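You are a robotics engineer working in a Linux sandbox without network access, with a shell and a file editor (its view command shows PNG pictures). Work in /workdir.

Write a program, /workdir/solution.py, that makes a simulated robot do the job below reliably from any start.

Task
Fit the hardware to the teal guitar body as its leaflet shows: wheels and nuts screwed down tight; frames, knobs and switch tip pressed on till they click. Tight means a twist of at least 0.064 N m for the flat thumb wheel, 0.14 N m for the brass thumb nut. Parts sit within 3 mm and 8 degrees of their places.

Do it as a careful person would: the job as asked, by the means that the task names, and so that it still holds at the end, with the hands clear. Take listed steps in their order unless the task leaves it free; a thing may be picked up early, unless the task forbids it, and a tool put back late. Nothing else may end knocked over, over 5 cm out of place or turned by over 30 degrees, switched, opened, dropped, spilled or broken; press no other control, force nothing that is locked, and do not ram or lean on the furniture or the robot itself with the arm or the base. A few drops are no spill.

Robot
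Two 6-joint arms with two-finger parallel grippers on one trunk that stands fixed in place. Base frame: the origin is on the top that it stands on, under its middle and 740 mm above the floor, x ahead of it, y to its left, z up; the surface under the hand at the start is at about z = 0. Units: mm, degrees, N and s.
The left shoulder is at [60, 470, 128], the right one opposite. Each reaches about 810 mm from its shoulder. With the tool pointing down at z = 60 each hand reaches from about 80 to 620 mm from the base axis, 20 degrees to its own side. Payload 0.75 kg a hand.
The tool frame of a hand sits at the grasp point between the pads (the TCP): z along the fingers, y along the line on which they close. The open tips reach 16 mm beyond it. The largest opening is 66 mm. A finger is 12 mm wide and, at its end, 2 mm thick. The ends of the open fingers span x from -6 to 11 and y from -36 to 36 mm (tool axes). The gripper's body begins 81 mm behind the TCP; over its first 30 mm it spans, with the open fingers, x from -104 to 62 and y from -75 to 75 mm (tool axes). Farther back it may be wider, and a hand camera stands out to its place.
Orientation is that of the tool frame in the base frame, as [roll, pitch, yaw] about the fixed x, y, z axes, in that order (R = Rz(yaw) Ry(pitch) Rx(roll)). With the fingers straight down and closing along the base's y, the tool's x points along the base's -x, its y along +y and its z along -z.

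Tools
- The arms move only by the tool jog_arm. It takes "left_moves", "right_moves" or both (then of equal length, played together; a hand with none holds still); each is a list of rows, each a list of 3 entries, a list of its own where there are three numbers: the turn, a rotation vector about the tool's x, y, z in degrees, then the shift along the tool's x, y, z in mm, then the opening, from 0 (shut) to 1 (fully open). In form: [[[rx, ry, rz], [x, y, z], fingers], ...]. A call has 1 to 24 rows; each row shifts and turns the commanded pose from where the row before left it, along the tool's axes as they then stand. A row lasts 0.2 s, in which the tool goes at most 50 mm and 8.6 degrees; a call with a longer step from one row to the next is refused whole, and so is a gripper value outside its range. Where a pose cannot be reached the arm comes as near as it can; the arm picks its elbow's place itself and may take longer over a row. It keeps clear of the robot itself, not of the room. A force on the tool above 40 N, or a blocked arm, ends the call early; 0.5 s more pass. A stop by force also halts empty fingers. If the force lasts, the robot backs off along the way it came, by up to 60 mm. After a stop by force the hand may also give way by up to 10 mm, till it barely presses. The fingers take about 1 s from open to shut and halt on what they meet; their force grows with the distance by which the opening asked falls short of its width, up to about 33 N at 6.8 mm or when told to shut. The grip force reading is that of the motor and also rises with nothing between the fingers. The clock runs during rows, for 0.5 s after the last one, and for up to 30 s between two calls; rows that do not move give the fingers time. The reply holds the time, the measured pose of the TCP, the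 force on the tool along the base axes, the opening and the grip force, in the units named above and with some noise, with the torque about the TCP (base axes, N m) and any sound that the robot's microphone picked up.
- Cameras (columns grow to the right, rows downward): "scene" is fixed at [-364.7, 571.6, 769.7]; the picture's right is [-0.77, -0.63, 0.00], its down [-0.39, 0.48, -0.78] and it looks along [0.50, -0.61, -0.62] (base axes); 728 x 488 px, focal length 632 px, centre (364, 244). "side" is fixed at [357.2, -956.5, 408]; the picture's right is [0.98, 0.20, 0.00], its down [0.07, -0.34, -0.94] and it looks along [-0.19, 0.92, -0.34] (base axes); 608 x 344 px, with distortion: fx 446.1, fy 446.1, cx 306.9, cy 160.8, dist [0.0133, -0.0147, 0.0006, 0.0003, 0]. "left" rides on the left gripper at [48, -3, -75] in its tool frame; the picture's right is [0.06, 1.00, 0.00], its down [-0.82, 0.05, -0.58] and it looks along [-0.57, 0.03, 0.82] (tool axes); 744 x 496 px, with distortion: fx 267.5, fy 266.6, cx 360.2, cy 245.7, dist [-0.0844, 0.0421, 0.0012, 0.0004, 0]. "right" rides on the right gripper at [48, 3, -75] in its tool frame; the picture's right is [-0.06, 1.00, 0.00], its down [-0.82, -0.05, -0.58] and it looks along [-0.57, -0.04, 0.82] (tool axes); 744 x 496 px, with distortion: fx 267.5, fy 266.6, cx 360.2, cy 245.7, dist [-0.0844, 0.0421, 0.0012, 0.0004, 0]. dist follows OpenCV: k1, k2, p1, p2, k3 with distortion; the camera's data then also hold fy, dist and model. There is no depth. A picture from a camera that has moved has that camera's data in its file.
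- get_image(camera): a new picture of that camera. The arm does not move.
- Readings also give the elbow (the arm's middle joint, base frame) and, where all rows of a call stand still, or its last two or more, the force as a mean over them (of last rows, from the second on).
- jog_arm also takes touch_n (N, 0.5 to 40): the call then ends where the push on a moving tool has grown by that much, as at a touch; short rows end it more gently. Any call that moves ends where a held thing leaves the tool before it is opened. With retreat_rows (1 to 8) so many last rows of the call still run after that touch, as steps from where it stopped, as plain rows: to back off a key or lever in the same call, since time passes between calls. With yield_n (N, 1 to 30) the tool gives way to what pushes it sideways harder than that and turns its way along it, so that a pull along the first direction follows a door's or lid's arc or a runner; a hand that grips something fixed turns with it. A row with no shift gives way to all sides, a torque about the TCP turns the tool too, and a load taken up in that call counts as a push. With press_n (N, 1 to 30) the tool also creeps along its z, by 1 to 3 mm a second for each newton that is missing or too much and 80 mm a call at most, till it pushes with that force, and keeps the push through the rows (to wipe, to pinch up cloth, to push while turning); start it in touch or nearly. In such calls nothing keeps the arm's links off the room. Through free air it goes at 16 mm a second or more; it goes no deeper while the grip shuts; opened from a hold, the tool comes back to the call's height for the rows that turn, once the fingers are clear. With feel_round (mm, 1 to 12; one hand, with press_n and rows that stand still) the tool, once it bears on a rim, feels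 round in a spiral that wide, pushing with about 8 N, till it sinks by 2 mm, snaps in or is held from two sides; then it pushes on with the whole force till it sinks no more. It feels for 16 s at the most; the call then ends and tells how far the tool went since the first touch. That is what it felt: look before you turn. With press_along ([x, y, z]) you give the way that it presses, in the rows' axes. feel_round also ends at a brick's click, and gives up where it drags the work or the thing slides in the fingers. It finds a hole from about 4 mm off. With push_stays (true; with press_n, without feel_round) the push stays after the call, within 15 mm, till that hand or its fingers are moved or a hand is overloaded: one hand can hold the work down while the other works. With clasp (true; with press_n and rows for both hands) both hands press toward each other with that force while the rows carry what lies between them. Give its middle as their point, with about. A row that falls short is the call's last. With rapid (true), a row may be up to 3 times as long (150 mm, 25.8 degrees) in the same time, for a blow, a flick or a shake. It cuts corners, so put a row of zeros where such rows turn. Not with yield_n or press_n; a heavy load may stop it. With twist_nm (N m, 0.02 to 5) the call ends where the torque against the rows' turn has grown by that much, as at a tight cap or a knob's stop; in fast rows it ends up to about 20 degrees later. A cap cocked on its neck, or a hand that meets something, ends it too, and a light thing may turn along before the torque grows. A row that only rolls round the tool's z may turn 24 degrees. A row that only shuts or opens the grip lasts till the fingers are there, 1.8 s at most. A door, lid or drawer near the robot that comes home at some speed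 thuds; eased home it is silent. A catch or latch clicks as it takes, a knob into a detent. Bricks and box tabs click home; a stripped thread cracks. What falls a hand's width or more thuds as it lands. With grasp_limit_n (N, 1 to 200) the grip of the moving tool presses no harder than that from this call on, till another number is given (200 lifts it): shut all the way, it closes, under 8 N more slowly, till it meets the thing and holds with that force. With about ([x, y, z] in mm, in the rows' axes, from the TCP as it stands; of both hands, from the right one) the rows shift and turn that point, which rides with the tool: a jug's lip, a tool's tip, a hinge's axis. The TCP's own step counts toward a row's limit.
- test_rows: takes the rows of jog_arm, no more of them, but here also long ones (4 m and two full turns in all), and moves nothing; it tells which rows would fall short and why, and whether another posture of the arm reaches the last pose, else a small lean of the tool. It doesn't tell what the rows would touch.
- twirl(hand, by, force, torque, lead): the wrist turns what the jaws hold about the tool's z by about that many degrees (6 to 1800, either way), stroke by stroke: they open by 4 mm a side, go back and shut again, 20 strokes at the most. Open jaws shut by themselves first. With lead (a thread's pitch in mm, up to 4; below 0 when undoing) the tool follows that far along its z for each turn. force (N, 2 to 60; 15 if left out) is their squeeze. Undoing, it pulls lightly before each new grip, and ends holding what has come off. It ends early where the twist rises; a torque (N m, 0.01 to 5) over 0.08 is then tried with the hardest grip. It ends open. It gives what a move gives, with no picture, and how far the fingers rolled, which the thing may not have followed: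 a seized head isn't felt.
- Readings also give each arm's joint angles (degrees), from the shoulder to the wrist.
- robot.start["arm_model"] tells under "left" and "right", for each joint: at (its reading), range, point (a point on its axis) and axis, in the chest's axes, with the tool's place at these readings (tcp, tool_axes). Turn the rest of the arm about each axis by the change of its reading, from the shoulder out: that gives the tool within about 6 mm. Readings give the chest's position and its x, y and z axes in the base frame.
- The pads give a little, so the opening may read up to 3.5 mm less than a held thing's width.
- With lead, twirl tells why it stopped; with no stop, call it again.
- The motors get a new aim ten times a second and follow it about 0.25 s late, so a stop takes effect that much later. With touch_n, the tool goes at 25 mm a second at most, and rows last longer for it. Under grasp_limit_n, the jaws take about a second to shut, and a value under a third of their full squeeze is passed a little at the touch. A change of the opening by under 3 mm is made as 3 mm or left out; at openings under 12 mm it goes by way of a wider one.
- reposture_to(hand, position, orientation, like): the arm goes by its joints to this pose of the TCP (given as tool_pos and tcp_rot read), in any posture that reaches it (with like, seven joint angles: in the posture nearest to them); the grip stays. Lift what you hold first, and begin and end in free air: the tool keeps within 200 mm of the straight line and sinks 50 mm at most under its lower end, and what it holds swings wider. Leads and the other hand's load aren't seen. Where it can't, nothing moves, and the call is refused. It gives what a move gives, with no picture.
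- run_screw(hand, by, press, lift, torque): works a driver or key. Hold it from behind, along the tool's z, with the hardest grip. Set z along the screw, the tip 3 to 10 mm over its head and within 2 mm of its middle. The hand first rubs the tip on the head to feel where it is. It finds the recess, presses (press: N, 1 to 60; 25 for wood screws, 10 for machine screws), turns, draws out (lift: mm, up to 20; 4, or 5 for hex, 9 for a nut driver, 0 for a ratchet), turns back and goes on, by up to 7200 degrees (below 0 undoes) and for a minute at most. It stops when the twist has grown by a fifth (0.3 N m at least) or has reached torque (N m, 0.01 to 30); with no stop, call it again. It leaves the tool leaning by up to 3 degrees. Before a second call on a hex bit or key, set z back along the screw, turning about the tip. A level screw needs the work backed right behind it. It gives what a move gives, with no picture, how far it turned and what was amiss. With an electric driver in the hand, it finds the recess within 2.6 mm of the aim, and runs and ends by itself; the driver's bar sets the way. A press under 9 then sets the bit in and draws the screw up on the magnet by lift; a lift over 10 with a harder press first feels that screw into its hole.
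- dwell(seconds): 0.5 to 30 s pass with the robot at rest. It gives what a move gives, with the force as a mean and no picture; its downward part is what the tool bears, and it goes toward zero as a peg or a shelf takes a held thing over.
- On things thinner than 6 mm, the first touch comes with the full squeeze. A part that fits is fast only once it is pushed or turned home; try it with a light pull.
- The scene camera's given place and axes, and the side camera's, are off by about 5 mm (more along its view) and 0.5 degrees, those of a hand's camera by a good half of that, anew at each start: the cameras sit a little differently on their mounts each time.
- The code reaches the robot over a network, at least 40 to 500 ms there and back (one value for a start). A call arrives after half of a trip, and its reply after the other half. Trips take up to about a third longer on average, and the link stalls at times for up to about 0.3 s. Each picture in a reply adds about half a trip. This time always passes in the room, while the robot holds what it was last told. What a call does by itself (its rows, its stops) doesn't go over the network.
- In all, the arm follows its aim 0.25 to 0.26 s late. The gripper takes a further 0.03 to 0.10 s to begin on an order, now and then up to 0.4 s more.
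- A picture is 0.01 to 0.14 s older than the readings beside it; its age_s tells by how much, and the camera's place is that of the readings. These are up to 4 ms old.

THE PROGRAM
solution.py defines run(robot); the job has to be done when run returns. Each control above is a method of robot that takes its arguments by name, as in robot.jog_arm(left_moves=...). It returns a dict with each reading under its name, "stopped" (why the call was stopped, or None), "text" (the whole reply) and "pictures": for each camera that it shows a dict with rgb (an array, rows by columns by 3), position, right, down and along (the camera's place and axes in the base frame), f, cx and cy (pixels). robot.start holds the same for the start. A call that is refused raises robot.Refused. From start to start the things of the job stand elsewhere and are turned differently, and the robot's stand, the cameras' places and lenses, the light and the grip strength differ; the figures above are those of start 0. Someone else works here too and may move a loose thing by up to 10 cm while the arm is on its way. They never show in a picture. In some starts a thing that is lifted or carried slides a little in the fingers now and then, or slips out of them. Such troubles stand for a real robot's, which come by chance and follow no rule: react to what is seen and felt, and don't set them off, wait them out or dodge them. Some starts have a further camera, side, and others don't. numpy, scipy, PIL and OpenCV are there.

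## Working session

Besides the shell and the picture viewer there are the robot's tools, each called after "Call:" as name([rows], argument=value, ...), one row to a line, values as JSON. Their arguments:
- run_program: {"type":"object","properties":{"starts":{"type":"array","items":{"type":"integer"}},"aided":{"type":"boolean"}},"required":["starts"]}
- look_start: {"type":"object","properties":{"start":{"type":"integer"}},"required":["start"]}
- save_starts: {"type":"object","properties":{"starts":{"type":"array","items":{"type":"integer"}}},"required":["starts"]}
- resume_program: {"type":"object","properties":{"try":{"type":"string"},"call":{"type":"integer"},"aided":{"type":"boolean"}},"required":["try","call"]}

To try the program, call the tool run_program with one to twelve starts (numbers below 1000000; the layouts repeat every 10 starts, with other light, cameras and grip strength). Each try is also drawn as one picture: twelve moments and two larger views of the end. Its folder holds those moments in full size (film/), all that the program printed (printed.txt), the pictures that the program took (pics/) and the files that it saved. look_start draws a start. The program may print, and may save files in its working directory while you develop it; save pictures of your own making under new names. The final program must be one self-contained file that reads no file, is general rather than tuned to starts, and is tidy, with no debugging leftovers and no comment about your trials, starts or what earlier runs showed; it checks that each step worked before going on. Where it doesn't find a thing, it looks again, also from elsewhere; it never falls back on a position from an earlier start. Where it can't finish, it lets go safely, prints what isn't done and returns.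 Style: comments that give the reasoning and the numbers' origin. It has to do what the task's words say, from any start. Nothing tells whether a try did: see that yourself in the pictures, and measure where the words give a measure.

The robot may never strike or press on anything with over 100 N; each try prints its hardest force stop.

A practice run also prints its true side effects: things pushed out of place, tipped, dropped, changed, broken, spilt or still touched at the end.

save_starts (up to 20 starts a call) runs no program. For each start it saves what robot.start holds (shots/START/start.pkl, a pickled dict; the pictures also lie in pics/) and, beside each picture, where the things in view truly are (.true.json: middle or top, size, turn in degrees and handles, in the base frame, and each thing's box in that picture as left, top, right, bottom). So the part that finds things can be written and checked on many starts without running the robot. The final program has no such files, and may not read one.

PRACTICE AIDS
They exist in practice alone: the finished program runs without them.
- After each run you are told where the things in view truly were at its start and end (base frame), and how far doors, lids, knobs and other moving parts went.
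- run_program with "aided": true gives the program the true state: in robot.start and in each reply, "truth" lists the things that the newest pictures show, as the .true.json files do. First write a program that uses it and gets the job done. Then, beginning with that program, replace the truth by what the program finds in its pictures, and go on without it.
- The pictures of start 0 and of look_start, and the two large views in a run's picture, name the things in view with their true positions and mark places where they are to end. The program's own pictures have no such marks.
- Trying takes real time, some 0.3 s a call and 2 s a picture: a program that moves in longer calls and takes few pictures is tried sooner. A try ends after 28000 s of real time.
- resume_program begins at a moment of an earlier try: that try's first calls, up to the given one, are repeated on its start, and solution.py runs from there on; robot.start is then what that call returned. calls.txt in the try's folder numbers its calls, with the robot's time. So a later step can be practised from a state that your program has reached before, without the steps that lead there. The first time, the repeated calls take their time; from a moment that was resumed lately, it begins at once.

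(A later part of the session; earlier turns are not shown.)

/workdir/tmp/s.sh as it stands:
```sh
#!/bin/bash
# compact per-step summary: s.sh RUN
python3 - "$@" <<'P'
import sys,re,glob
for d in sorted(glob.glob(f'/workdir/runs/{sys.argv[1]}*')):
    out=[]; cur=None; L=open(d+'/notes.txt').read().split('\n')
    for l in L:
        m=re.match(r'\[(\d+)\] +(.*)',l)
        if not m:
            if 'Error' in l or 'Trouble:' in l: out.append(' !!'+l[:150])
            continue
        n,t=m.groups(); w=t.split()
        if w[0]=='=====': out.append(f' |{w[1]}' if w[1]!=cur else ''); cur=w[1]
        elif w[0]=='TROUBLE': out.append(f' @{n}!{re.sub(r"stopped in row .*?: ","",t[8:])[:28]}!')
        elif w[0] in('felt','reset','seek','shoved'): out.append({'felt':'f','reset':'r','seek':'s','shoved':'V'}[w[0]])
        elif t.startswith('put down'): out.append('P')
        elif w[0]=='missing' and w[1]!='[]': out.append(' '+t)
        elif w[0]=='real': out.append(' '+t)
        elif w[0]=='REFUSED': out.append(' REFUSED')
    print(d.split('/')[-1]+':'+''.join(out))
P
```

Call:
run_program(starts=[32,33,41,55,58,59,60,64], aided=true)

```text
start 32: the program ran to its end; ended at 1514 s after 1024 calls; force stops 0; side effects: none; picture: runs/024_start32/film.png
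truly, at the start (base frame, mm): silver pickup middle [120.0, 267.0, 17.0], turned -97.0 degrees; black pickup middle [390.0, 264.0, 17.0], turned 2.0 degrees; silver bridge middle [71.0, -316.0, 7.0], turned -71.0 degrees; black tailpiece middle [250.0, -329.0, 6.0], turned -86.0 degrees; black switch ring middle [496.0, 251.0, 16.0], turned -88.0 degrees; white pickguard middle [490.0, 356.0, 16.0], turned -88.0 degrees; cream pickup frame middle [109.0, -3.0, 5.0], turned -113.0 degrees; cream pickup frame middle [276.0, 237.0, 5.0], turned -67.0 degrees; flat thumb wheel middle [365.0, -305.0, 15.0], turned -90.0 degrees; brass thumb nut middle [328.0, -373.0, 6.0], turned 16.0 degrees; flat thumb wheel middle [420.0, -305.0, 15.0], turned -90.0 degrees; brass thumb nut middle [180.0, -263.0, 6.0], turned -74.0 degrees; gold guitar knob middle [520.0, -454.0, 8.0], turned 127.0 degrees; gold guitar knob middle [136.0, -186.0, 8.0], turned -154.0 degrees; black guitar knob middle [545.0, -349.0, 8.0], turned 35.0 degrees; black guitar knob middle [183.0, -383.0, 8.0], turned 148.0 degrees
truly, at the end (base frame, mm): silver pickup middle [335.0, 22.0, 41.0], turned -92.0 degrees; black pickup middle [332.0, -65.0, 41.0], turned -93.0 degrees; silver bridge middle [330.0, -111.0, 59.0], turned -91.0 degrees; black tailpiece middle [330.0, -160.0, 51.0], turned -92.0 degrees; black switch ring middle [427.0, 88.0, 44.0], turned -53.0 degrees; white pickguard middle [260.0, 38.0, 51.0], turned -92.0 degrees; cream pickup frame middle [333.0, -65.0, 47.0], turned 85.0 degrees; cream pickup frame middle [335.0, 21.0, 47.0], turned -92.0 degrees; flat thumb wheel middle [368.0, -112.0, 49.0], turned -72.0 degrees; brass thumb nut middle [370.0, -160.0, 63.0], turned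 45.0 degrees; flat thumb wheel middle [294.0, -110.0, 49.0], turned -58.0 degrees; brass thumb nut middle [289.0, -158.0, 63.0], turned -125.0 degrees; gold guitar knob middle [243.0, -52.0, 52.0], turned -145.0 degrees; gold guitar knob middle [221.0, -97.0, 52.0], turned -51.0 degrees; black guitar knob middle [223.0, -146.0, 52.0], turned -12.0 degrees; black guitar knob middle [245.0, -192.0, 52.0], turned -169.0 degrees

start 33: the program ran to its end; ended at 1487 s after 999 calls; force stops 0; side effects: none; picture: runs/024_start33/film.png
truly, at the start (base frame, mm): silver pickup middle [136.0, 221.0, 17.0], turned -84.0 degrees; black pickup middle [259.0, 302.0, 17.0], turned -7.0 degrees; silver bridge middle [537.0, -322.0, 7.0], turned -69.0 degrees; black tailpiece middle [242.0, -353.0, 6.0], turned -96.0 degrees; black switch ring middle [435.0, 235.0, 16.0], turned -93.0 degrees; white pickguard middle [438.0, 340.0, 16.0], turned -93.0 degrees; cream pickup frame middle [345.0, 242.0, 5.0], turned -91.0 degrees; cream pickup frame middle [566.0, 279.0, 5.0], turned 84.0 degrees; flat thumb wheel middle [365.0, -305.0, 15.0], turned -90.0 degrees; brass thumb nut middle [283.0, -399.0, 6.0], turned 103.0 degrees; flat thumb wheel middle [420.0, -305.0, 15.0], turned -90.0 degrees; brass thumb nut middle [231.0, -453.0, 6.0], turned 74.0 degrees; gold guitar knob middle [133.0, -142.0, 8.0], turned 61.0 degrees; gold guitar knob middle [291.0, -302.0, 8.0], turned -88.0 degrees; black guitar knob middle [9.0, -281.0, 8.0], turned -73.0 degrees; black guitar knob middle [36.0, -175.0, 8.0], turned -143.0 degrees
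truly, at the end (base frame, mm): silver pickup middle [333.0, 18.0, 41.0], turned -93.0 degrees; black pickup middle [328.0, -68.0, 41.0], turned -92.0 degrees; silver bridge middle [325.0, -114.0, 59.0], turned -93.0 degrees; black tailpiece middle [323.0, -162.0, 51.0], turned -93.0 degrees; black switch ring middle [427.0, 84.0, 44.0], turned -52.0 degrees; white pickguard middle [259.0, 37.0, 51.0], turned -94.0 degrees; cream pickup frame middle [333.0, 18.0, 47.0], turned -93.0 degrees; cream pickup frame middle [329.0, -68.0, 47.0], turned 89.0 degrees; flat thumb wheel middle [363.0, -116.0, 49.0], turned -69.0 degrees; brass thumb nut middle [283.0, -159.0, 63.0], turned 126.0 degrees; flat thumb wheel middle [289.0, -112.0, 49.0], turned -54.0 degrees; brass thumb nut middle [364.0, -164.0, 63.0], turned 90.0 degrees; gold guitar knob middle [217.0, -98.0, 52.0], turned 119.0 degrees; gold guitar knob middle [239.0, -53.0, 52.0], turned -62.0 degrees; black guitar knob middle [239.0, -193.0, 52.0], turned -118.0 degrees; black guitar knob middle [217.0, -147.0, 52.0], turned -156.0 degrees

start 41: the program ran to its end; ended at 1658 s after 1013 calls; force stops 0; side effects: none; picture: runs/024_start41/film.png
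truly, at the start (base frame, mm): silver pickup middle [317.0, 229.0, 17.0], turned -28.0 degrees; black pickup middle [203.0, 268.0, 17.0], turned -9.0 degrees; silver bridge middle [135.0, -20.0, 7.0], turned 168.0 degrees; black tailpiece middle [255.0, -274.0, 6.0], turned -74.0 degrees; black switch ring middle [450.0, 240.0, 16.0], turned -90.0 degrees; white pickguard middle [448.0, 345.0, 16.0], turned -90.0 degrees; cream pickup frame middle [558.0, 315.0, 5.0], turned 170.0 degrees; cream pickup frame middle [293.0, 336.0, 5.0], turned -142.0 degrees; flat thumb wheel middle [355.0, -311.0, 15.0], turned -92.0 degrees; brass thumb nut middle [544.0, -246.0, 6.0], turned -36.0 degrees; flat thumb wheel middle [410.0, -313.0, 15.0], turned -92.0 degrees; brass thumb nut middle [72.0, -254.0, 6.0], turned 99.0 degrees; gold guitar knob middle [604.0, -350.0, 8.0], turned -155.0 degrees; gold guitar knob middle [47.0, -192.0, 8.0], turned -124.0 degrees; black guitar knob middle [133.0, -267.0, 8.0], turned -155.0 degrees; black guitar knob middle [521.0, -364.0, 8.0], turned -93.0 degrees
truly, at the end (base frame, mm): silver pickup middle [335.0, 22.0, 41.0], turned 89.0 degrees; black pickup middle [332.0, -64.0, 41.0], turned -91.0 degrees; silver bridge middle [331.0, -112.0, 59.0], turned -92.0 degrees; black tailpiece middle [330.0, -160.0, 51.0], turned 88.0 degrees; black switch ring middle [427.0, 89.0, 44.0], turned -45.0 degrees; white pickguard middle [260.0, 37.0, 51.0], turned -92.0 degrees; cream pickup frame middle [333.0, -65.0, 47.0], turned -91.0 degrees; cream pickup frame middle [336.0, 21.0, 47.0], turned -92.0 degrees; flat thumb wheel middle [369.0, -112.0, 49.0], turned -70.0 degrees; brass thumb nut middle [371.0, -160.0, 63.0],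 turned 91.0 degrees; flat thumb wheel middle [295.0, -110.0, 49.0], turned -69.0 degrees; brass thumb nut middle [289.0, -158.0, 63.0], turned 166.0 degrees; gold guitar knob middle [243.0, -52.0, 52.0], turned 114.0 degrees; gold guitar knob middle [222.0, -98.0, 52.0], turned -34.0 degrees; black guitar knob middle [246.0, -192.0, 52.0], turned -142.0 degrees; black guitar knob middle [224.0, -147.0, 52.0], turned -34.0 degrees

start 55: the program ran to its end; ended at 1628 s after 1221 calls; force stops 0; side effects: none; picture: runs/024_start55/film.png
truly, at the start (base frame, mm): silver pickup middle [330.0, 239.0, 17.0], turned -125.0 degrees; black pickup middle [317.0, 393.0, 17.0], turned -52.0 degrees; silver bridge middle [131.0, -138.0, 7.0], turned 157.0 degrees; black tailpiece middle [515.0, -398.0, 6.0], turned 144.0 degrees; black switch ring middle [438.0, 228.0, 16.0], turned -88.0 degrees; white pickguard middle [433.0, 333.0, 16.0], turned -88.0 degrees; cream pickup frame middle [585.0, 360.0, 5.0], turned -134.0 degrees; cream pickup frame middle [147.0, 273.0, 5.0], turned 6.0 degrees; flat thumb wheel middle [365.0, -305.0, 15.0], turned -90.0 degrees; brass thumb nut middle [333.0, -442.0, 10.0], turned 66.0 degrees; flat thumb wheel middle [420.0, -305.0, 15.0], turned -90.0 degrees; brass thumb nut middle [523.0, -179.0, 6.0], turned -91.0 degrees; gold guitar knob middle [221.0, -373.0, 8.0], turned 99.0 degrees; gold guitar knob middle [154.0, -292.0, 8.0], turned 107.0 degrees; black guitar knob middle [213.0, -268.0, 8.0], turned -172.0 degrees; black guitar knob middle [261.0, -317.0, 8.0], turned 140.0 degrees
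truly, at the end (base frame, mm): silver pickup middle [332.0, 18.0, 41.0], turned -92.0 degrees; black pickup middle [329.0, -68.0, 41.0], turned 89.0 degrees; silver bridge middle [328.0, -114.0, 59.0], turned 88.0 degrees; black tailpiece middle [326.0, -163.0, 51.0], turned 89.0 degrees; black switch ring middle [425.0, 84.0, 44.0], turned -44.0 degrees; white pickguard middle [257.0, 33.0, 51.0], turned -92.0 degrees; cream pickup frame middle [330.0, -69.0, 47.0], turned -90.0 degrees; cream pickup frame middle [332.0, 17.0, 47.0], turned 88.0 degrees; flat thumb wheel middle [365.0, -116.0, 49.0], turned -71.0 degrees; brass thumb nut middle [367.0, -164.0, 63.0], turned 124.0 degrees; flat thumb wheel middle [291.0, -113.0, 49.0], turned -54.0 degrees; brass thumb nut middle [285.0, -161.0, 63.0], turned 73.0 degrees; gold guitar knob middle [218.0, -101.0, 52.0], turned 160.0 degrees; gold guitar knob middle [240.0, -56.0, 52.0], turned 104.0 degrees; black guitar knob middle [220.0, -150.0, 52.0], turned -159.0 degrees; black guitar knob middle [242.0, -196.0, 52.0], turned -178.0 degrees

start 58: the program ran to its end; ended at 1710 s after 1142 calls; force stops 0; side effects: none; picture: runs/024_start58/film.png
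truly, at the start (base frame, mm): silver pickup middle [96.0, 89.0, 17.0], turned -127.0 degrees; black pickup middle [95.0, 297.0, 17.0], turned -166.0 degrees; silver bridge middle [249.0, -443.0, 7.0], turned 172.0 degrees; black tailpiece middle [247.0, -293.0, 6.0], turned 143.0 degrees; black switch ring middle [516.0, 269.0, 16.0], turned -63.0 degrees; white pickguard middle [467.0, 361.0, 16.0], turned -63.0 degrees; cream pickup frame middle [262.0, 274.0, 5.0], turned -91.0 degrees; cream pickup frame middle [375.0, 327.0, 5.0], turned 6.0 degrees; flat thumb wheel middle [332.0, -317.0, 15.0], turned -87.0 degrees; brass thumb nut middle [519.0, -317.0, 6.0], turned 167.0 degrees; flat thumb wheel middle [387.0, -314.0, 15.0], turned -87.0 degrees; brass thumb nut middle [384.0, -447.0, 12.0], turned -165.0 degrees; gold guitar knob middle [27.0, -160.0, 8.0], turned 134.0 degrees; gold guitar knob middle [124.0, -153.0, 8.0], turned -51.0 degrees; black guitar knob middle [172.0, -267.0, 8.0], turned -52.0 degrees; black guitar knob middle [63.0, -291.0, 8.0], turned 115.0 degrees
truly, at the end (base frame, mm): silver pickup middle [336.0, 22.0, 41.0], turned 89.0 degrees; black pickup middle [334.0, -64.0, 41.0], turned 89.0 degrees; silver bridge middle [332.0, -111.0, 59.0], turned 88.0 degrees; black tailpiece middle [330.0, -159.0, 51.0], turned 88.0 degrees; black switch ring middle [428.0, 88.0, 44.0], turned 129.0 degrees; white pickguard middle [261.0, 38.0, 51.0], turned -92.0 degrees; cream pickup frame middle [336.0, 22.0, 47.0], turned -91.0 degrees; cream pickup frame middle [334.0, -64.0, 47.0], turned -90.0 degrees; flat thumb wheel middle [295.0, -109.0, 49.0], turned -53.0 degrees; brass thumb nut middle [290.0, -157.0, 63.0], turned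 107.0 degrees; flat thumb wheel middle [369.0, -111.0, 49.0], turned -68.0 degrees; brass thumb nut middle [372.0, -159.0, 63.0], turned -65.0 degrees; gold guitar knob middle [223.0, -97.0, 52.0], turned 103.0 degrees; gold guitar knob middle [244.0, -52.0, 52.0], turned -9.0 degrees; black guitar knob middle [224.0, -146.0, 52.0], turned -52.0 degrees; black guitar knob middle [247.0, -192.0, 52.0], turned 172.0 degrees

start 59: the program ran to its end; ended at 1574 s after 1002 calls; force stops 0; side effects: none; picture: runs/024_start59/film.png
truly, at the start (base frame, mm): silver pickup middle [64.0, 274.0, 17.0], turned 21.0 degrees; black pickup middle [87.0, 90.0, 17.0], turned -35.0 degrees; silver bridge middle [501.0, -380.0, 7.0], turned 24.0 degrees; black tailpiece middle [116.0, -132.0, 6.0], turned 70.0 degrees; black switch ring middle [504.0, 258.0, 16.0], turned -111.0 degrees; white pickguard middle [540.0, 356.0, 16.0], turned -111.0 degrees; cream pickup frame middle [289.0, 255.0, 5.0], turned 94.0 degrees; cream pickup frame middle [240.0, 384.0, 5.0], turned 112.0 degrees; flat thumb wheel middle [334.0, -330.0, 15.0], turned -93.0 degrees; brass thumb nut middle [319.0, -426.0, 12.0], turned 142.0 degrees; flat thumb wheel middle [389.0, -333.0, 15.0], turned -93.0 degrees; brass thumb nut middle [387.0, -266.0, 6.0], turned -103.0 degrees; gold guitar knob middle [257.0, -292.0, 8.0], turned -178.0 degrees; gold guitar knob middle [303.0, -266.0, 8.0], turned -24.0 degrees; black guitar knob middle [478.0, -459.0, 8.0], turned -63.0 degrees; black guitar knob middle [140.0, -280.0, 8.0], turned -59.0 degrees
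truly, at the end (base frame, mm): silver pickup middle [334.0, 18.0, 41.0], turned 87.0 degrees; black pickup middle [329.0, -68.0, 41.0], turned 89.0 degrees; silver bridge middle [327.0, -115.0, 59.0], turned 87.0 degrees; black tailpiece middle [325.0, -162.0, 51.0], turned 88.0 degrees; black switch ring middle [426.0, 84.0, 44.0], turned -23.0 degrees; white pickguard middle [258.0, 36.0, 51.0], turned -93.0 degrees; cream pickup frame middle [334.0, 18.0, 47.0], turned 87.0 degrees; cream pickup frame middle [330.0, -68.0, 47.0], turned -90.0 degrees; flat thumb wheel middle [291.0, -112.0, 49.0], turned -45.0 degrees; brass thumb nut middle [366.0, -164.0, 63.0], turned -145.0 degrees; flat thumb wheel middle [365.0, -116.0, 49.0], turned -70.0 degrees; brass thumb nut middle [284.0, -160.0, 63.0], turned -98.0 degrees; gold guitar knob middle [240.0, -54.0, 52.0], turned -151.0 degrees; gold guitar knob middle [218.0, -99.0, 52.0], turned -41.0 degrees; black guitar knob middle [219.0, -148.0, 52.0], turned -6.0 degrees; black guitar knob middle [241.0, -194.0, 52.0], turned -60.0 degrees

start 60: the program ran to its end; ended at 1365 s after 992 calls; force stops 0; side effects: none; picture: runs/024_start60/film.png
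truly, at the start (base frame, mm): silver pickup middle [85.0, 195.0, 17.0], turned 68.0 degrees; black pickup middle [299.0, 230.0, 17.0], turned -29.0 degrees; silver bridge middle [535.0, -346.0, 7.0], turned 93.0 degrees; black tailpiece middle [76.0, -309.0, 6.0], turned -106.0 degrees; black switch ring middle [432.0, 236.0, 16.0], turned -91.0 degrees; white pickguard middle [432.0, 341.0, 16.0], turned -91.0 degrees; cream pickup frame middle [195.0, 278.0, 5.0], turned -61.0 degrees; cream pickup frame middle [315.0, 327.0, 5.0], turned -68.0 degrees; flat thumb wheel middle [363.0, -299.0, 15.0], turned -94.0 degrees; brass thumb nut middle [266.0, -422.0, 6.0], turned -98.0 degrees; flat thumb wheel middle [418.0, -302.0, 15.0], turned -94.0 degrees; brass thumb nut middle [332.0, -426.0, 12.0], turned 137.0 degrees; gold guitar knob middle [191.0, -454.0, 8.0], turned -104.0 degrees; gold guitar knob middle [245.0, -258.0, 8.0], turned -179.0 degrees; black guitar knob middle [138.0, -103.0, 8.0], turned 57.0 degrees; black guitar knob middle [520.0, -270.0, 8.0], turned 73.0 degrees
truly, at the end (base frame, mm): silver pickup middle [333.0, 18.0, 41.0], turned -91.0 degrees; black pickup middle [330.0, -68.0, 41.0], turned 89.0 degrees; silver bridge middle [328.0, -115.0, 59.0], turned 88.0 degrees; black tailpiece middle [326.0, -163.0, 51.0], turned -92.0 degrees; black switch ring middle [425.0, 85.0, 44.0], turned -48.0 degrees; white pickguard middle [258.0, 35.0, 51.0], turned -92.0 degrees; cream pickup frame middle [330.0, -68.0, 47.0], turned 90.0 degrees; cream pickup frame middle [333.0, 18.0, 47.0], turned -91.0 degrees; flat thumb wheel middle [366.0, -115.0, 49.0], turned -78.0 degrees; brass thumb nut middle [368.0, -163.0, 63.0], turned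 -90.0 degrees; flat thumb wheel middle [292.0, -113.0, 49.0], turned -63.0 degrees; brass thumb nut middle [286.0, -161.0, 63.0], turned 162.0 degrees; gold guitar knob middle [219.0, -100.0, 52.0], turned -32.0 degrees; gold guitar knob middle [241.0, -55.0, 52.0], turned -16.0 degrees; black guitar knob middle [243.0, -195.0, 52.0], turned 130.0 degrees; black guitar knob middle [220.0, -149.0, 52.0], turned 115.0 degrees

start 64: the program ran to its end; ended at 1372 s after 946 calls; force stops 0; side effects: none; picture: runs/024_start64/film.png
truly, at the start (base frame, mm): silver pickup middle [112.0, 203.0, 17.0], turned 78.0 degrees; black pickup middle [263.0, 373.0, 17.0], turned -59.0 degrees; silver bridge middle [294.0, -290.0, 7.0], turned -63.0 degrees; black tailpiece middle [551.0, -361.0, 6.0], turned 5.0 degrees; black switch ring middle [479.0, 267.0, 16.0], turned -116.0 degrees; white pickguard middle [524.0, 362.0, 16.0], turned -116.0 degrees; cream pickup frame middle [354.0, 309.0, 5.0], turned 6.0 degrees; cream pickup frame middle [218.0, 280.0, 5.0], turned 65.0 degrees; flat thumb wheel middle [381.0, -333.0, 15.0], turned -91.0 degrees; brass thumb nut middle [206.0, -387.0, 6.0], turned 111.0 degrees; flat thumb wheel middle [436.0, -333.0, 15.0], turned -91.0 degrees; brass thumb nut middle [437.0, -433.0, 12.0], turned 139.0 degrees; gold guitar knob middle [118.0, -204.0, 8.0], turned 89.0 degrees; gold guitar knob middle [45.0, -307.0, 8.0], turned 28.0 degrees; black guitar knob middle [311.0, -416.0, 8.0], turned 12.0 degrees; black guitar knob middle [152.0, -317.0, 8.0], turned 23.0 degrees
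truly, at the end (base frame, mm): silver pickup middle [335.0, 19.0, 41.0], turned -92.0 degrees; black pickup middle [331.0, -67.0, 41.0], turned 90.0 degrees; silver bridge middle [330.0, -113.0, 59.0], turned -91.0 degrees; black tailpiece middle [328.0, -161.0, 51.0], turned 88.0 degrees; black switch ring middle [427.0, 87.0, 44.0], turned 137.0 degrees; white pickguard middle [259.0, 36.0, 51.0], turned -92.0 degrees; cream pickup frame middle [332.0, -67.0, 47.0], turned -89.0 degrees; cream pickup frame middle [334.0, 19.0, 47.0], turned 87.0 degrees; flat thumb wheel middle [367.0, -114.0, 49.0], turned -69.0 degrees; brass thumb nut middle [370.0, -162.0, 63.0], turned 105.0 degrees; flat thumb wheel middle [293.0, -112.0, 49.0], turned -54.0 degrees; brass thumb nut middle [288.0, -160.0, 63.0], turned 122.0 degrees; gold guitar knob middle [118.0, -204.0, 8.0], turned 89.0 degrees; gold guitar knob middle [45.0, -307.0, 8.0], turned 28.0 degrees; black guitar knob middle [311.0, -416.0, 8.0], turned 12.0 degrees; black guitar knob middle [152.0, -317.0, 8.0], turned 23.0 degrees
Stopped at the switch tip: it lies where no hand can take it.
Not fitted: switch tip, black knob, black knob, gold knob, gold knob
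```

```bash
cd /workdir; tmp/s.sh 024; grep -n "tip" runs/024_start64/notes.txt | cut -c1-200 | head -40; grep -A40 "===== 12" runs/024_start64/notes.txt | cut -c1-200 | head -60
```

```text
024_start32: |0 @159!it did not go onto its place! |1 |2 |3 |4 |5 |6 |7 |8 @628!the held thing left the tool! |9 |10 |11 |12P @889!the held thing left the tool! |13f |14 |15f |16 real 1086 cpu 106
024_start33: |0 @158!it did not go onto its place! |1s |2 |3 |4 |5 |6 |7 |8 |9 |10f |11 |12Vsf @867!it did not go onto its place!f |13 |14 |15 |16 real 1059 cpu 111
024_start41: |0 |1 |2 |3 |4f |5 |6 |7Vs |8P |9P |10 |11 |12P |13 |14 |15f |16 real 1120 cpu 131
024_start55: missing ['thumb nut'] |0 |1 |2 |3 |4 |5 |6 |7Vs |8P @563!it has not caught its thread! @565!the held thing left the tool! |9ssP |10f |11f |12P @1082!it did not go onto its place!rf |13 |14f |15 |16 real 1193 cpu 162
024_start58: |0 |1Vs |2 |3 |4 |5 |6 |7 |8 |9 |10 |11f |12s @853!it did not go onto its place!r @875!the arm cannot get there! @896!the held thing left the tool! @932!it did not click!P @955!the grip does not suit the p!s @1005!it did not go onto its place!f |13 |14 |15 |16f real 1249 cpu 133
024_start59: |0Vs |1 |2 |3 |4 |5 |6 |7 |8 @515!it has not caught its thread! @517!the held thing left the tool! |9 |10f @748!it did not go onto its place! @764!it did not go onto its place!f |11 |12Vs @865!the held thing left the tool! |13 |14f |15 |16 real 1092 cpu 115
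024_start60: |0 |1 |2 |3 |4 |5 |6Vs |7 |8 |9 |10 |11f |12Pf @860!the held thing left the tool! |13 |14 |15 |16 real 984 cpu 106
024_start64: |0 @156!it did not go onto its place! |1 |2 |3 |4 |5 |6 |7 |8 |9 |10f |11 |12ssss @911!it lies where no hand can ta!s @928!it lies where no hand can ta!s @945!it lies where no hand can ta! real 901 cpu 124
36:[131]    cand switch tip (177.2 278.0 12.3|89.9 0.0 160.5) 0.69 0.04 1.0 4
37:[131]    cand switch tip (364.4 -413.0 12.2|90.0 -0.0 -45.5) 0.72 0.35 2.0 3
373:[762] ===== 12 switch tip  
374:[763] plan switch tip left 9.3 (177.2 278.0 12.3|89.9 0.0 160.5) tool (182.4 292.6 24.0|0.0 -34.9 -109.5) fit 
380:[780] seek switch tip [] 
384:[795]    cand switch tip (361.1 188.2 6.3|90.0 -0.0 179.2) 0.76 0.79 3.4 3
385:[795]    cand switch tip (442.5 253.5 12.3|90.0 0.0 150.9) 0.76 0.73 3.2 3
386:[795]    cand switch tip (450.7 251.3 5.7|70.0 -0.0 154.5) 0.7 0.75 2.1 3
387:[795]    cand switch tip (445.5 251.1 11.5|109.9 -0.0 149.2) 0.76 0.72 3.2 3
388:[795] seek switch tip [] 
391:[892]    cand switch tip (361.1 -417.5 6.3|90.0 -0.0 -46.0) 0.75 0.22 5.7 4
392:[892]    cand switch tip (362.0 -415.9 12.2|90.0 -0.0 -33.2) 0.75 0.14 1.1 4
393:[892] seek switch tip ['(362.0 -415.9 12.2|90.0 -0.0 -33.2)'] 
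394:[893] plan switch tip right 9.3 (362.0 -415.9 12.2|90.0 -0.0 -33.2) tool (352.0 -431.3 25.0|-0.0 -50.0 56.8) fit 
399:[911]    cand switch tip (362.8 -416.1 6.3|89.9 0.0 -35.9) 0.92 0.03 1.5 4
400:[911]    cand switch tip (349.0 -431.3 6.3|90.0 0.0 133.8) 0.78 0.05 1.7 4
401:[911]    cand switch tip (362.2 -415.8 12.2|90.0 0.0 -34.9) 0.82 0.03 0.3 4
402:[911]    cand switch tip (348.7 -431.2 12.3|90.0 0.0 134.2) 0.69 0.03 0.9 4
403:[911] seek switch tip ['(362.8 -416.1 6.3|89.9 0.0 -35.9)'] 
405:[913] ===== 12 switch tip  
409:[928]    cand switch tip (364.7 -417.4 6.3|90.0 -0.0 -46.2) 0.94 0.02 1.3 4
410:[928]    cand switch tip (348.9 -431.4 6.3|90.0 0.0 133.3) 0.74 0.05 1.6 4
411:[928]    cand switch tip (364.1 -417.4 12.2|90.0 -0.0 -46.1) 0.88 0.01 0.4 4
412:[928]    cand switch tip (348.5 -430.9 12.3|89.9 0.0 133.7) 0.73 0.02 0.6 4
413:[928] seek switch tip ['(364.7 -417.4 6.3|90.0 -0.0 -46.2)'] 
415:[930] ===== 12 switch tip  
419:[945]    cand switch tip (364.8 -417.5 6.3|90.0 -0.0 -46.1) 0.94 0.03 1.4 4
420:[945]    cand switch tip (349.0 -431.3 6.3|90.0 0.0 133.4) 0.78 0.06 1.7 4
421:[945]    cand switch tip (364.1 -417.4 12.2|90.0 -0.0 -45.9) 0.89 0.02 0.5 4
422:[945]    cand switch tip (348.6 -431.0 12.3|90.0 0.0 134.1) 0.73 0.04 0.6 4
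423:[945] seek switch tip ['(364.8 -417.5 6.3|90.0 -0.0 -46.1)'] 
[762] ===== 12 switch tip  
[763] plan switch tip left 9.3 (177.2 278.0 12.3|89.9 0.0 160.5) tool (182.4 292.6 24.0|0.0 -34.9 -109.5) fit 
[765] spot (11.41 -5.98 24.79|0.01 -99.85 -0.14) z 0.0 0.29 54 
[780]    rack (132.5 109.5 0.0|0.0 0.0 88.0) 0.0 0
[780]    rack (132.5 120.0 0.0|0.0 0.0 90.0) 0.0 0
[780]    rack (280.3 158.2 0.2|0.1 0.1 175.7) 0.25 1
[780]    rack (277.5 215.7 -0.1|0.2 0.1 -0.5) 0.38 3
[780] seek switch tip [] 
[795]    rack (423.7 275.8 -0.1|1.0 -1.0 87.0) 0.63 2
[795]    rack (8.7 394.3 -0.2|-0.8 -0.3 1.4) 0.38 1
[795]    rack (209.0 92.3 0.0|0.0 0.0 83.9) 0.0 0
[795]    cand switch tip (361.1 188.2 6.3|90.0 -0.0 179.2) 0.76 0.79 3.4 3
[795]    cand switch tip (442.5 253.5 12.3|90.0 0.0 150.9) 0.76 0.73 3.2 3
[795]    cand switch tip (450.7 251.3 5.7|70.0 -0.0 154.5) 0.7 0.75 2.1 3
[795]    cand switch tip (445.5 251.1 11.5|109.9 -0.0 149.2) 0.76 0.72 3.2 3
[795] seek switch tip [] 
[892]    rack (404.2 -393.8 -0.2|0.7 0.5 90.4) 0.87 3
[892]    rack (509.7 325.1 0.2|-0.5 0.4 63.4) 0.97 4
[892]    cand switch tip (361.1 -417.5 6.3|90.0 -0.0 -46.0) 0.75 0.22 5.7 4
[892]    cand switch tip (362.0 -415.9 12.2|90.0 -0.0 -33.2) 0.75 0.14 1.1 4
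[892] seek switch tip ['(362.0 -415.9 12.2|90.0 -0.0 -33.2)'] 
[893] plan switch tip right 9.3 (362.0 -415.9 12.2|90.0 -0.0 -33.2) tool (352.0 -431.3 25.0|-0.0 -50.0 56.8) fit 
[896] spot (2.18 0.45 -0.12|-0.06 -8.38 0.00) z 6.4 0.65 45 
[911]    rack (405.5 -394.8 -0.1|0.8 -0.7 90.5) 0.84 4
[911]    rack (447.4 -335.5 -0.1|0.2 0.2 0.6) 0.41 2
[911]    rack (325.8 -341.7 -0.2|0.3 0.0 91.1) 0.27 2
[911]    cand switch tip (362.8 -416.1 6.3|89.9 0.0 -35.9) 0.92 0.03 1.5 4
[911]    cand switch tip (349.0 -431.3 6.3|90.0 0.0 133.8) 0.78 0.05 1.7 4
[911]    cand switch tip (362.2 -415.8 12.2|90.0 0.0 -34.9) 0.82 0.03 0.3 4
[911]    cand switch tip (348.7 -431.2 12.3|90.0 0.0 134.2) 0.69 0.03 0.9 4
[911] seek switch tip ['(362.8 -416.1 6.3|89.9 0.0 -35.9)'] 
[911] TROUBLE it lies where no hand can take it
[913] ===== 12 switch tip  
[928]    rack (405.4 -394.8 -0.2|0.9 -0.7 90.5) 0.83 4
[928]    rack (447.6 -335.4 -0.2|0.1 0.1 0.6) 0.4 2
[928]    rack (326.1 -341.9 -0.2|0.3 -0.1 90.8) 0.32 2
[928]    cand switch tip (364.7 -417.4 6.3|90.0 -0.0 -46.2) 0.94 0.02 1.3 4
[928]    cand switch tip (348.9 -431.4 6.3|90.0 0.0 133.3) 0.74 0.05 1.6 4
[928]    cand switch tip (364.1 -417.4 12.2|90.0 -0.0 -46.1) 0.88 0.01 0.4 4
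[928]    cand switch tip (348.5 -430.9 12.3|89.9 0.0 133.7) 0.73 0.02 0.6 4
[928] seek switch tip ['(364.7 -417.4 6.3|90.0 -0.0 -46.2)'] 
[928] TROUBLE it lies where no hand can take it
[930] ===== 12 switch tip  
[945]    rack (405.5 -394.8 -0.1|0.8 -0.7 90.5) 0.83 4
[945]    rack (367.6 -249.5 0.0|0.0 0.0 157.6) 0.0 0
[945]    rack (326.5 -342.0 -0.2|0.2 -0.1 90.6) 0.34 2
[945]    cand switch tip (364.8 -417.5 6.3|90.0 -0.0 -46.1) 0.94 0.03 1.4 4
[945]    cand switch tip (349.0 -431.3 6.3|90.0 0.0 133.4) 0.78 0.06 1.7 4
[945]    cand switch tip (364.1 -417.4 12.2|90.0 -0.0 -45.9) 0.89 0.02 0.5 4
[945]    cand switch tip (348.6 -431.0 12.3|90.0 0.0 134.1) 0.73 0.04 0.6 4
[945] seek switch tip ['(364.8 -417.5 6.3|90.0 -0.0 -46.1)'] 
[945] TROUBLE it lies where no hand can take it
[946] real 901 cpu 124
```

View /workdir/runs/024_start64/film.png

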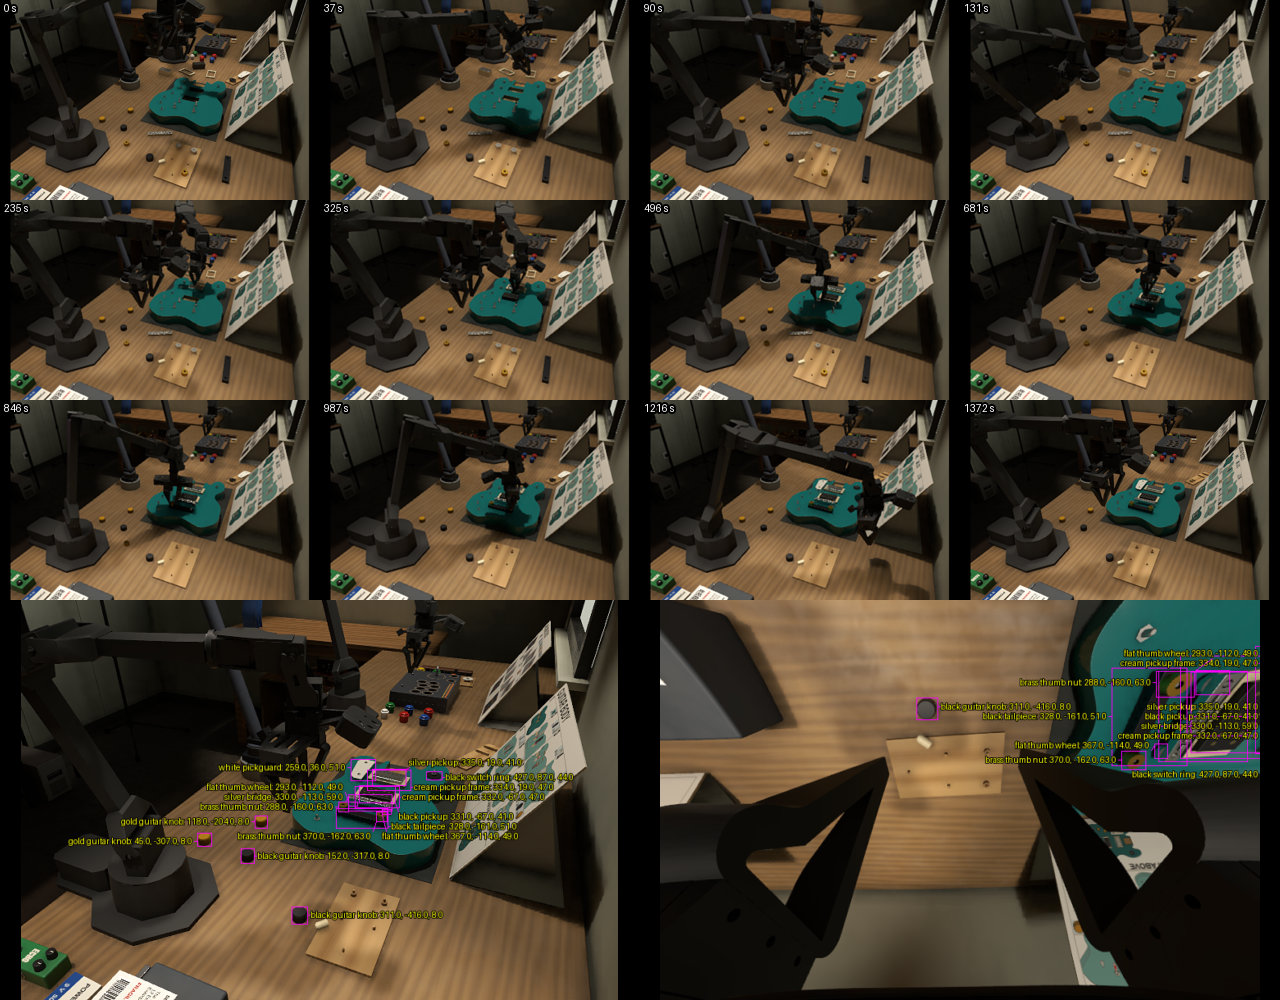

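```bash
cd /workdir && cat tmp/ins.sh; for s in 32 60 58; do echo "#### $s"; sed -n '/===== 12/,/===== 13/p' runs/024_start$s/notes.txt | grep -v "rack\|cand\|  body" | cut -c1-150; done
```

```text
#!/bin/bash
# ins.sh RUN STEPREGEX : insertion details
cd /workdir
for d in runs/$1*; do echo "--- $d"; awk -v re="===== ($2) " '/=====/{p=($0 ~ re)} p' $d/notes.txt | grep -E "=====|hover|lower|felt|push|went|TROUBLE|reset|pull" | cut -c1-150; done
#### 32
[833] ===== 12 switch tip  
[834] plan switch tip right 11.6 (246.5 -283.5 6.2|90.0 0.0 -120.4) tool (239.6 -279.5 18.7|0.0 -0.0 -30.4) regrip (264.8 -350.9 6.3|90.0 0.0 30.0)
[837] spot (-2.27 -0.90 0.01|-0.05 9.35 -0.01) z -0.9 0.88 43 
[839] spot (-0.08 -0.71 0.00|-0.08 -1.01 -0.00) z -1.7 1.14 44 
[842] at grip [ 0.69 -0.48  0.08]
[843] shut 11.5 [ 0.15 -1.24 -0.42]
[845] in hand (-0.03 -0.03 0.18|-0.00 0.77 -0.02) 0.87 23 w 11.5
[848] in hand (0.13 -0.10 -0.22|0.00 0.43 0.10) 0.91 23 w 11.5
[852]     lower 2.5 [-0.71  0.51  2.76] [1.3 0.3 2.4]
[853]     lower 2.5 [-0.29  0.33  1.29] [0.1 0.  2.8]
[854]     lower 2.5 [-0.55  0.01 -1.19] [1.  1.4 0.4]
[857]     lower 2.5 [-1.26 -0.5  -1.98] [3.58 2.54 9.24]
[857] put down (264.8 -350.9 6.3|90.0 0.0 30.0) sunk 2.0
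[861] plan switch tip right 8.4 (263.5 -351.4 6.3|90.0 0.0 30.0) tool (274.1 -369.7 15.6|-0.0 40.0 -60.0) fit 
[864] spot (0.00 1.27 -2.23|-0.04 0.27 0.00) z -1.3 0.83 41 
[866] spot (-0.43 0.93 -0.40|-0.04 1.26 0.00) z -2.2 0.89 41 
[869] at grip [-0.12 -0.62  0.26]
[870] shut 11.2 [-1.28 -0.94  0.28]
[874] in hand (-0.13 -0.03 0.09|-0.00 -0.59 0.02) 0.78 23 w 11.2
[876] in hand (-0.19 -0.01 0.31|0.01 -1.34 -0.01) 0.87 46 w 11.2
[878] in hand (-0.23 -0.04 0.41|-0.05 -1.83 0.09) 0.86 66 w 11.2
[881] hover [-0.9   0.57  3.58]
[882]     lower 7.0 [-0.44  1.7  -1.13] [0.7 0.8 3.9]
[884]     lower 7.0 [-0.72  0.2  -4.74] [1.21 5.29 7.14]
[886]     lower 7.0 [-0.2  -0.01 -5.74] [1.91 6.77 7.52]
[886] lowered [-0.92  0.2  -5.74] of 10.3 
[887] push 12 [ 0.01 -0.41 -0.11] [ 1.    6.52 14.3 ] 11.2 []
[888] push 16 [-0.3  -1.23 -0.37] [ 4.78 10.75 18.57] 11.2 []
[889]   <  row 5: the held thing left the tool [cmd=meas]
[889] TROUBLE stopped in row 5 (right hand): the held thing left the tool
[893] ===== 12 switch tip  
[894] inspect (0.03 1.64 4.05|-0.02 -0.44 -0.00) 1.08 44 
[897] regrip [  1.88   3.62 -21.96] 
[901]   again [-0.15 -0.12  0.09]
[903]   <  heard: snap
[903] push 12 [-0.07  0.09 -4.99] [ 2.04 -1.73  9.35] 11.2 ['snap']
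[906] ===== 13 black knob  
#### 60
[808] ===== 12 switch tip  
[809] plan switch tip right 11.7 (208.6 -313.3 6.2|90.0 0.0 -120.7) tool (201.7 -309.3 18.7|0.0 0.0 -30.7) regrip (515.2 -410.9 6.3|90.0 0.0 -30.0)
[812] spot (-0.60 -0.68 -1.05|-0.06 0.90 0.00) z -0.8 0.99 43 
[814] spot (-0.14 -0.35 0.04|-0.06 0.54 0.00) z -1.1 0.94 44 
[817] at grip [-0.28 -0.06 -0.49]
[818] shut 11.5 [-1.12 -0.34 -1.29]
[820] in hand (0.07 -0.03 0.73|-0.00 0.98 0.06) 0.96 23 w 11.5
[822] in hand (0.11 -0.08 -0.10|-0.00 0.26 0.02) 0.95 22 w 11.5
[826]     lower 7.0 [ 0.14 -0.47 -0.1 ] [ 0.4 -0.4  1.7]
[828]     lower 7.0 [ 0.43 -0.86 -0.39] [-1.85 -0.09  8.08]
[828] put down (515.2 -410.9 6.3|90.0 0.0 -30.0) sunk 0.4
[832] plan switch tip right 8.4 (515.7 -411.8 6.3|90.0 0.0 -30.0) tool (506.5 -427.7 19.0|0.0 -50.0 60.0) fit 
[834] spot (-0.29 -0.86 1.70|-0.23 -0.29 -0.00) z -0.8 0.8 44 
[836] spot (-0.19 0.16 0.62|-0.13 0.06 0.00) z -0.7 0.91 47 
[839] at grip [0.29 0.02 0.33]
[840] shut 11.0 [ 0.43  0.08 -0.22]
[844] in hand (-0.58 0.03 -0.46|0.22 0.48 0.19) 0.96 26 w 11.0
[846] in hand (-0.38 0.05 -0.85|0.37 0.91 0.32) 0.98 52 w 11.0
[848] in hand (-0.22 0.06 -1.16|0.50 1.08 0.42) 0.97 78 w 11.0
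[850] hover [ 1.11 -0.4   2.6 ]
[852]     lower 7.0 [ 1.07 -1.21  2.44] [ 0.92  2.77 10.52]
[853]   <  press_n=5 feel_round=3 press_along=[-0.61 -0.05  0.79] the right went: [-2.1, -1.0, -2.9] | row 10: sank [cmd=meas]
[853] felt [-1.32 -2.67 -0.61] [-0.82 -0.91  7.38]
[855]     lower 7.0 [ 0.29  0.23 -2.32] [-1.12  2.47  7.16]
[857]     lower 7.0 [ 0.17  0.49 -2.8 ] [0.98 4.77 9.25]
[857] lowered [-0.85 -1.95 -2.8 ] of 10.3 
[858] push 12 [-0.54 -0.76 -0.55] [ 3.8   8.84 14.24] 11.0 []
[859] push 16 [-0.23 -1.82 -1.76] [ 2.1   8.   17.09] 11.0 []
[860]   <  row 6: the held thing left the tool [cmd=meas]
[860] TROUBLE stopped in row 6 (right hand): the held thing left the tool
[864] ===== 12 switch tip  
[865] inspect (0.27 0.07 2.61|-0.86 1.74 0.00) 0.97 39 
[868] regrip [  1.23   3.98 -17.23] 
[873]   again [-0.81 -0.42 -0.17]
[875]   <  heard: snap
[875] push 12 [-0.26 -0.01 -5.71] [ 4.97 -5.02  9.19] 10.8 ['snap']
[878] ===== 13 black knob  
#### 58
[806] ===== 12 switch tip  
[807] plan switch tip right 0.6 (500.3 -262.8 6.2|90.0 0.0 43.6) tool (503.1 -274.6 18.4|0.0 15.0 -136.4) shove (480.3 -302.8 6.2|90.0 0.0 43.6)
[810] spot (19.27 0.06 6.39|-0.07 -91.75 -0.08) z 0.0 0.66 52 
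[825] seek switch tip ['(447.4 -289.0 6.1|90.0 -0.0 11.0)'] 
[826] plan switch tip right 8.4 (447.4 -289.0 6.1|90.0 -0.0 11.0) tool (450.9 -307.0 19.0|-0.0 -50.0 101.0) fit 
[829] spot (2.47 0.40 -0.56|-0.06 -3.80 -0.01) z 0.3 0.94 44 
[831] spot (0.03 0.46 0.72|-0.02 -0.08 -0.00) z 0.7 0.97 48 
[836] at grip [-0.09 -1.02  0.16]
[837] shut 11.1 [ 0.35 -0.91  0.09]
[841] in hand (1.30 0.03 -4.90|-0.08 2.07 -0.06) 0.96 25 w 11.1
[843] in hand (1.28 0.05 -4.89|-0.16 1.93 -0.13) 0.98 50 w 11.1
[845] in hand (0.05 -0.02 -2.17|-0.06 0.64 -0.06) 0.84 81 w 11.1
[849] hover [2.52 1.43 8.17]
[850]     lower 7.0 [-0.2  -0.07  0.08] [5.4 3.5 4.5]
[853]     lower 7.0 [-1.59 -3.7  -4.47] [ 5.42 10.48 11.16]
[853] lowered [-1.59 -3.7  -4.47] of 10.3 
[853] TROUBLE it did not go onto its place
[855] ===== 12 switch tip held 
[857] in hand (2.01 0.01 -3.14|0.04 10.60 0.03) 0.87 23 w 11.1
[859] in hand (1.12 0.01 -0.22|0.10 13.25 0.07) 0.93 44 w 11.1
[861] in hand (0.55 0.01 1.05|0.19 13.14 0.13) 0.89 66 w 11.1
[864] hover [0.06 0.15 1.33]
[868]     lower 7.0 [ 0.52  1.52 -0.83] [5.46 8.64 7.93]
[873]     lower 7.0 [ 0.61 -0.23 -0.83] [ 6.28 10.36 10.71]
[874]   <  press_n=5 feel_round=3 press_along=[-0.43 -0.06  0.9 ] right hand out of reach, approached as far as the arm can: row 10 (row 10: the arm i
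[875] reset [-0.12  0.03  0.13] [-2.6 -3.5  7.1]
[875] TROUBLE the arm cannot get there
[876] ===== 12 switch tip held 
[879] in hand (0.43 0.00 -0.51|0.05 0.12 0.03) 0.83 23 w 11.1
[881] in hand (0.52 -0.01 -0.68|0.08 0.11 0.04) 0.89 46 w 11.1
[883] in hand (0.55 -0.01 -0.76|0.12 0.07 0.06) 0.88 69 w 11.1
[885] hover [-0.38  0.47  4.28]
[886]     lower 7.0 [-0.99 -0.21 -0.92] [ -5.2 -10.7   0.1]
[888]     lower 7.0 [-1.81 -0.97 -5.91] [-0.92 -3.77  3.24]
[891]     lower 7.0 [ 0.   -0.14 -6.74] [4.96 5.21 7.66]
[891] lowered [-1.81 -1.11 -6.74] of 10.3 
[892] push 12 [-0.16 -0.26 -0.09] [3.26 1.15 7.3 ] 11.1 []
[893] push 16 [ 0.21 -0.22 -0.25] [11.44 16.58 13.44] 11.1 []
[894] push 20 [-0.32 -0.71 -0.74] [12.36 17.65 16.09] 11.1 []
[895] push 24 [-3.99 -3.67 -6.37] [ 4.78  5.25 17.52] 10.3 []
[896]   <  heard: snap | row 4: the held thing left the tool [cmd=meas]
[896] TROUBLE stopped in row 4 (right hand): the held thing left the tool
[900] ===== 12 switch tip  
[901] inspect (-0.15 0.29 0.60|1.22 -0.47 0.00) 1.22 39 
[905] regrip [  3.07   4.79 -18.46] 
[909]   again [-0.19 -0.36 -0.66]
[911] push 12 [ 0.02 -0.03 -0.49] [ 0.01 -0.05 14.18] 11.3 []
[912] push 16 [-0.11  0.15 -0.71] [ 3.87 -3.06 19.18] 11.3 []
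[913] push 20 [ 0.    0.13 -1.1 ] [ 1.24 -1.08 22.03] 11.3 []
[914] push 24 [-0.    0.14 -2.  ] [ 2.98 -2.9  24.88] 11.3 []
[915] push 28 [-0.32  0.57 -6.8 ] [ 4.8  -4.27 26.67] 11.1 []
[920] regrip [ -1.14  -1.66 -27.04] 
[926]   again [ 0.02 -0.4  -0.45]
[928] push 12 [-0.   0.  -0.1] [-2.55  1.88 13.43] 11.3 []
[929] push 16 [-0.01  0.01 -0.2 ] [ 2.02 -2.28 19.3 ] 11.3 []
[930] push 20 [-0.01  0.04 -0.2 ] [-4.46  3.66 19.95] 11.3 []
[931] push 24 [-0.24  0.18 -1.61] [-2.69  2.45 22.34] 11.3 []
[932] push 28 [-0.47  0.42 -6.01] [ 3.57 -3.97 27.36] 11.1 []
[932] TROUBLE it did not click
[934]   <  heard: pop
[934] ===== 12 switch tip held 
[935] inspect (-0.06 -0.30 -0.26|-1.14 -0.39 -0.00) 0.63 35 
[938] inspect (0.15 0.89 0.41|0.78 0.01 -0.00) 0.42 44 
[941] inspect (0.08 -0.08 0.01|1.40 -0.27 -0.00) 0.5 46 
[944] inspect (0.20 0.04 -0.00|-0.17 0.76 -0.00) 0.52 40 
[945] in hand (1.12 -0.05 -8.87|0.09 -3.08 0.01) 0.86 21 w 11.1
[947] in hand (-0.06 -0.15 0.11|-0.37 -0.56 -0.01) 0.84 25 w 11.1
[952]     lower 7.0 [0.16 0.07 5.64] [0.66 0.02 7.84]
[952] put down (390.0 180.0 0.0|0.0 0.0 -135.0) sunk -5.6
[955] TROUBLE the grip does not suit the place
[957] ===== 12 switch tip  
[958] inspect (0.00 0.00 -0.00|0.00 -0.00 0.00) 0.0 0 
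[961] inspect (0.25 0.33 0.15|-0.62 0.62 -0.00) 0.46 45 
[964] inspect (0.01 -0.13 0.02|1.48 0.30 0.00) 0.42 46 
[967] inspect (0.17 0.17 0.11|-0.56 2.21 0.00) 0.56 46 
[982]    gone switch tip (390.2 180.1 0.0|0.0 0.0 -135.0) 0.37
[982] seek switch tip ['(389.9 180.2 6.2|90.0 -0.0 -170.2)'] 
[983] plan switch tip left 8.0 (389.9 180.2 6.2|90.0 -0.0 -170.2) tool (387.1 196.5 20.1|-0.0 -40.0 -80.2) fit 
[985] spot (0.66 -1.63 2.41|-0.32 -2.58 -0.02) z -1.7 0.99 47 
[987] spot (-0.34 -0.64 -0.47|-0.20 -0.13 -0.00) z -2.4 1.0 45 
[991] at grip [ 0.1  -0.05  0.26]
[992] shut 11.1 [-2.46 -1.29 -0.05]
[996] in hand (-0.15 -0.05 -0.39|-0.08 -0.00 -0.12) 0.67 27 w 11.1
[998] in hand (0.07 -0.13 -1.03|-0.12 0.59 -0.20) 0.78 54 w 11.1
[1000] in hand (0.23 -0.18 -1.43|-0.09 0.82 -0.18) 0.79 81 w 11.1
[1001] hover [-0.44 -0.92  3.53]
[1003]     lower 7.0 [-0.9   1.71 -3.24] [ 7.13 -9.8   8.36]
[1005]     lower 7.0 [ 0.3   0.54 -3.57] [ 5.92 -9.48 11.27]
[1005] lowered [-0.6   2.26 -3.57] of 10.3 
[1005] TROUBLE it did not go onto its place
[1007] ===== 12 switch tip held 
[1009] in hand (0.89 -0.00 -0.07|0.15 8.52 0.14) 1.0 26 w 11.1
[1011] in hand (0.84 -0.03 0.09|0.27 8.59 0.25) 1.0 52 w 11.1
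[1013] in hand (0.52 -0.07 0.85|0.53 8.58 0.50) 0.99 81 w 11.1
[1014] hover [-0.25  0.89  2.81]
[1016]     lower 7.0 [0.53 0.84 2.8 ] [ 2.34 -5.08 11.59]
[1017]   <  press_n=5 feel_round=3 press_along=[-0.62  0.02  0.78] the left went: [-0.7, -1.8, -5.6] | row 10: sank [cmd=meas]
[1017] felt [-0.52 -0.21 -3.31] [-2.21  1.27  7.43]
[1019]     lower 7.0 [-0.11  1.01 -6.88] [ 1.43 -7.07  7.04]
[1020]   <  heard: snap
[1021]     lower 7.0 [ 0.11 -0.2  -8.76] [ 2.93 -5.93 11.69]
[1023]     lower 7.0 [-0.05  0.05 -8.83] [ 4.48 -7.73 10.38]
[1023] lowered [-0.58  0.65 -8.83] of 10.3 
[1026] ===== 13 black knob  
```

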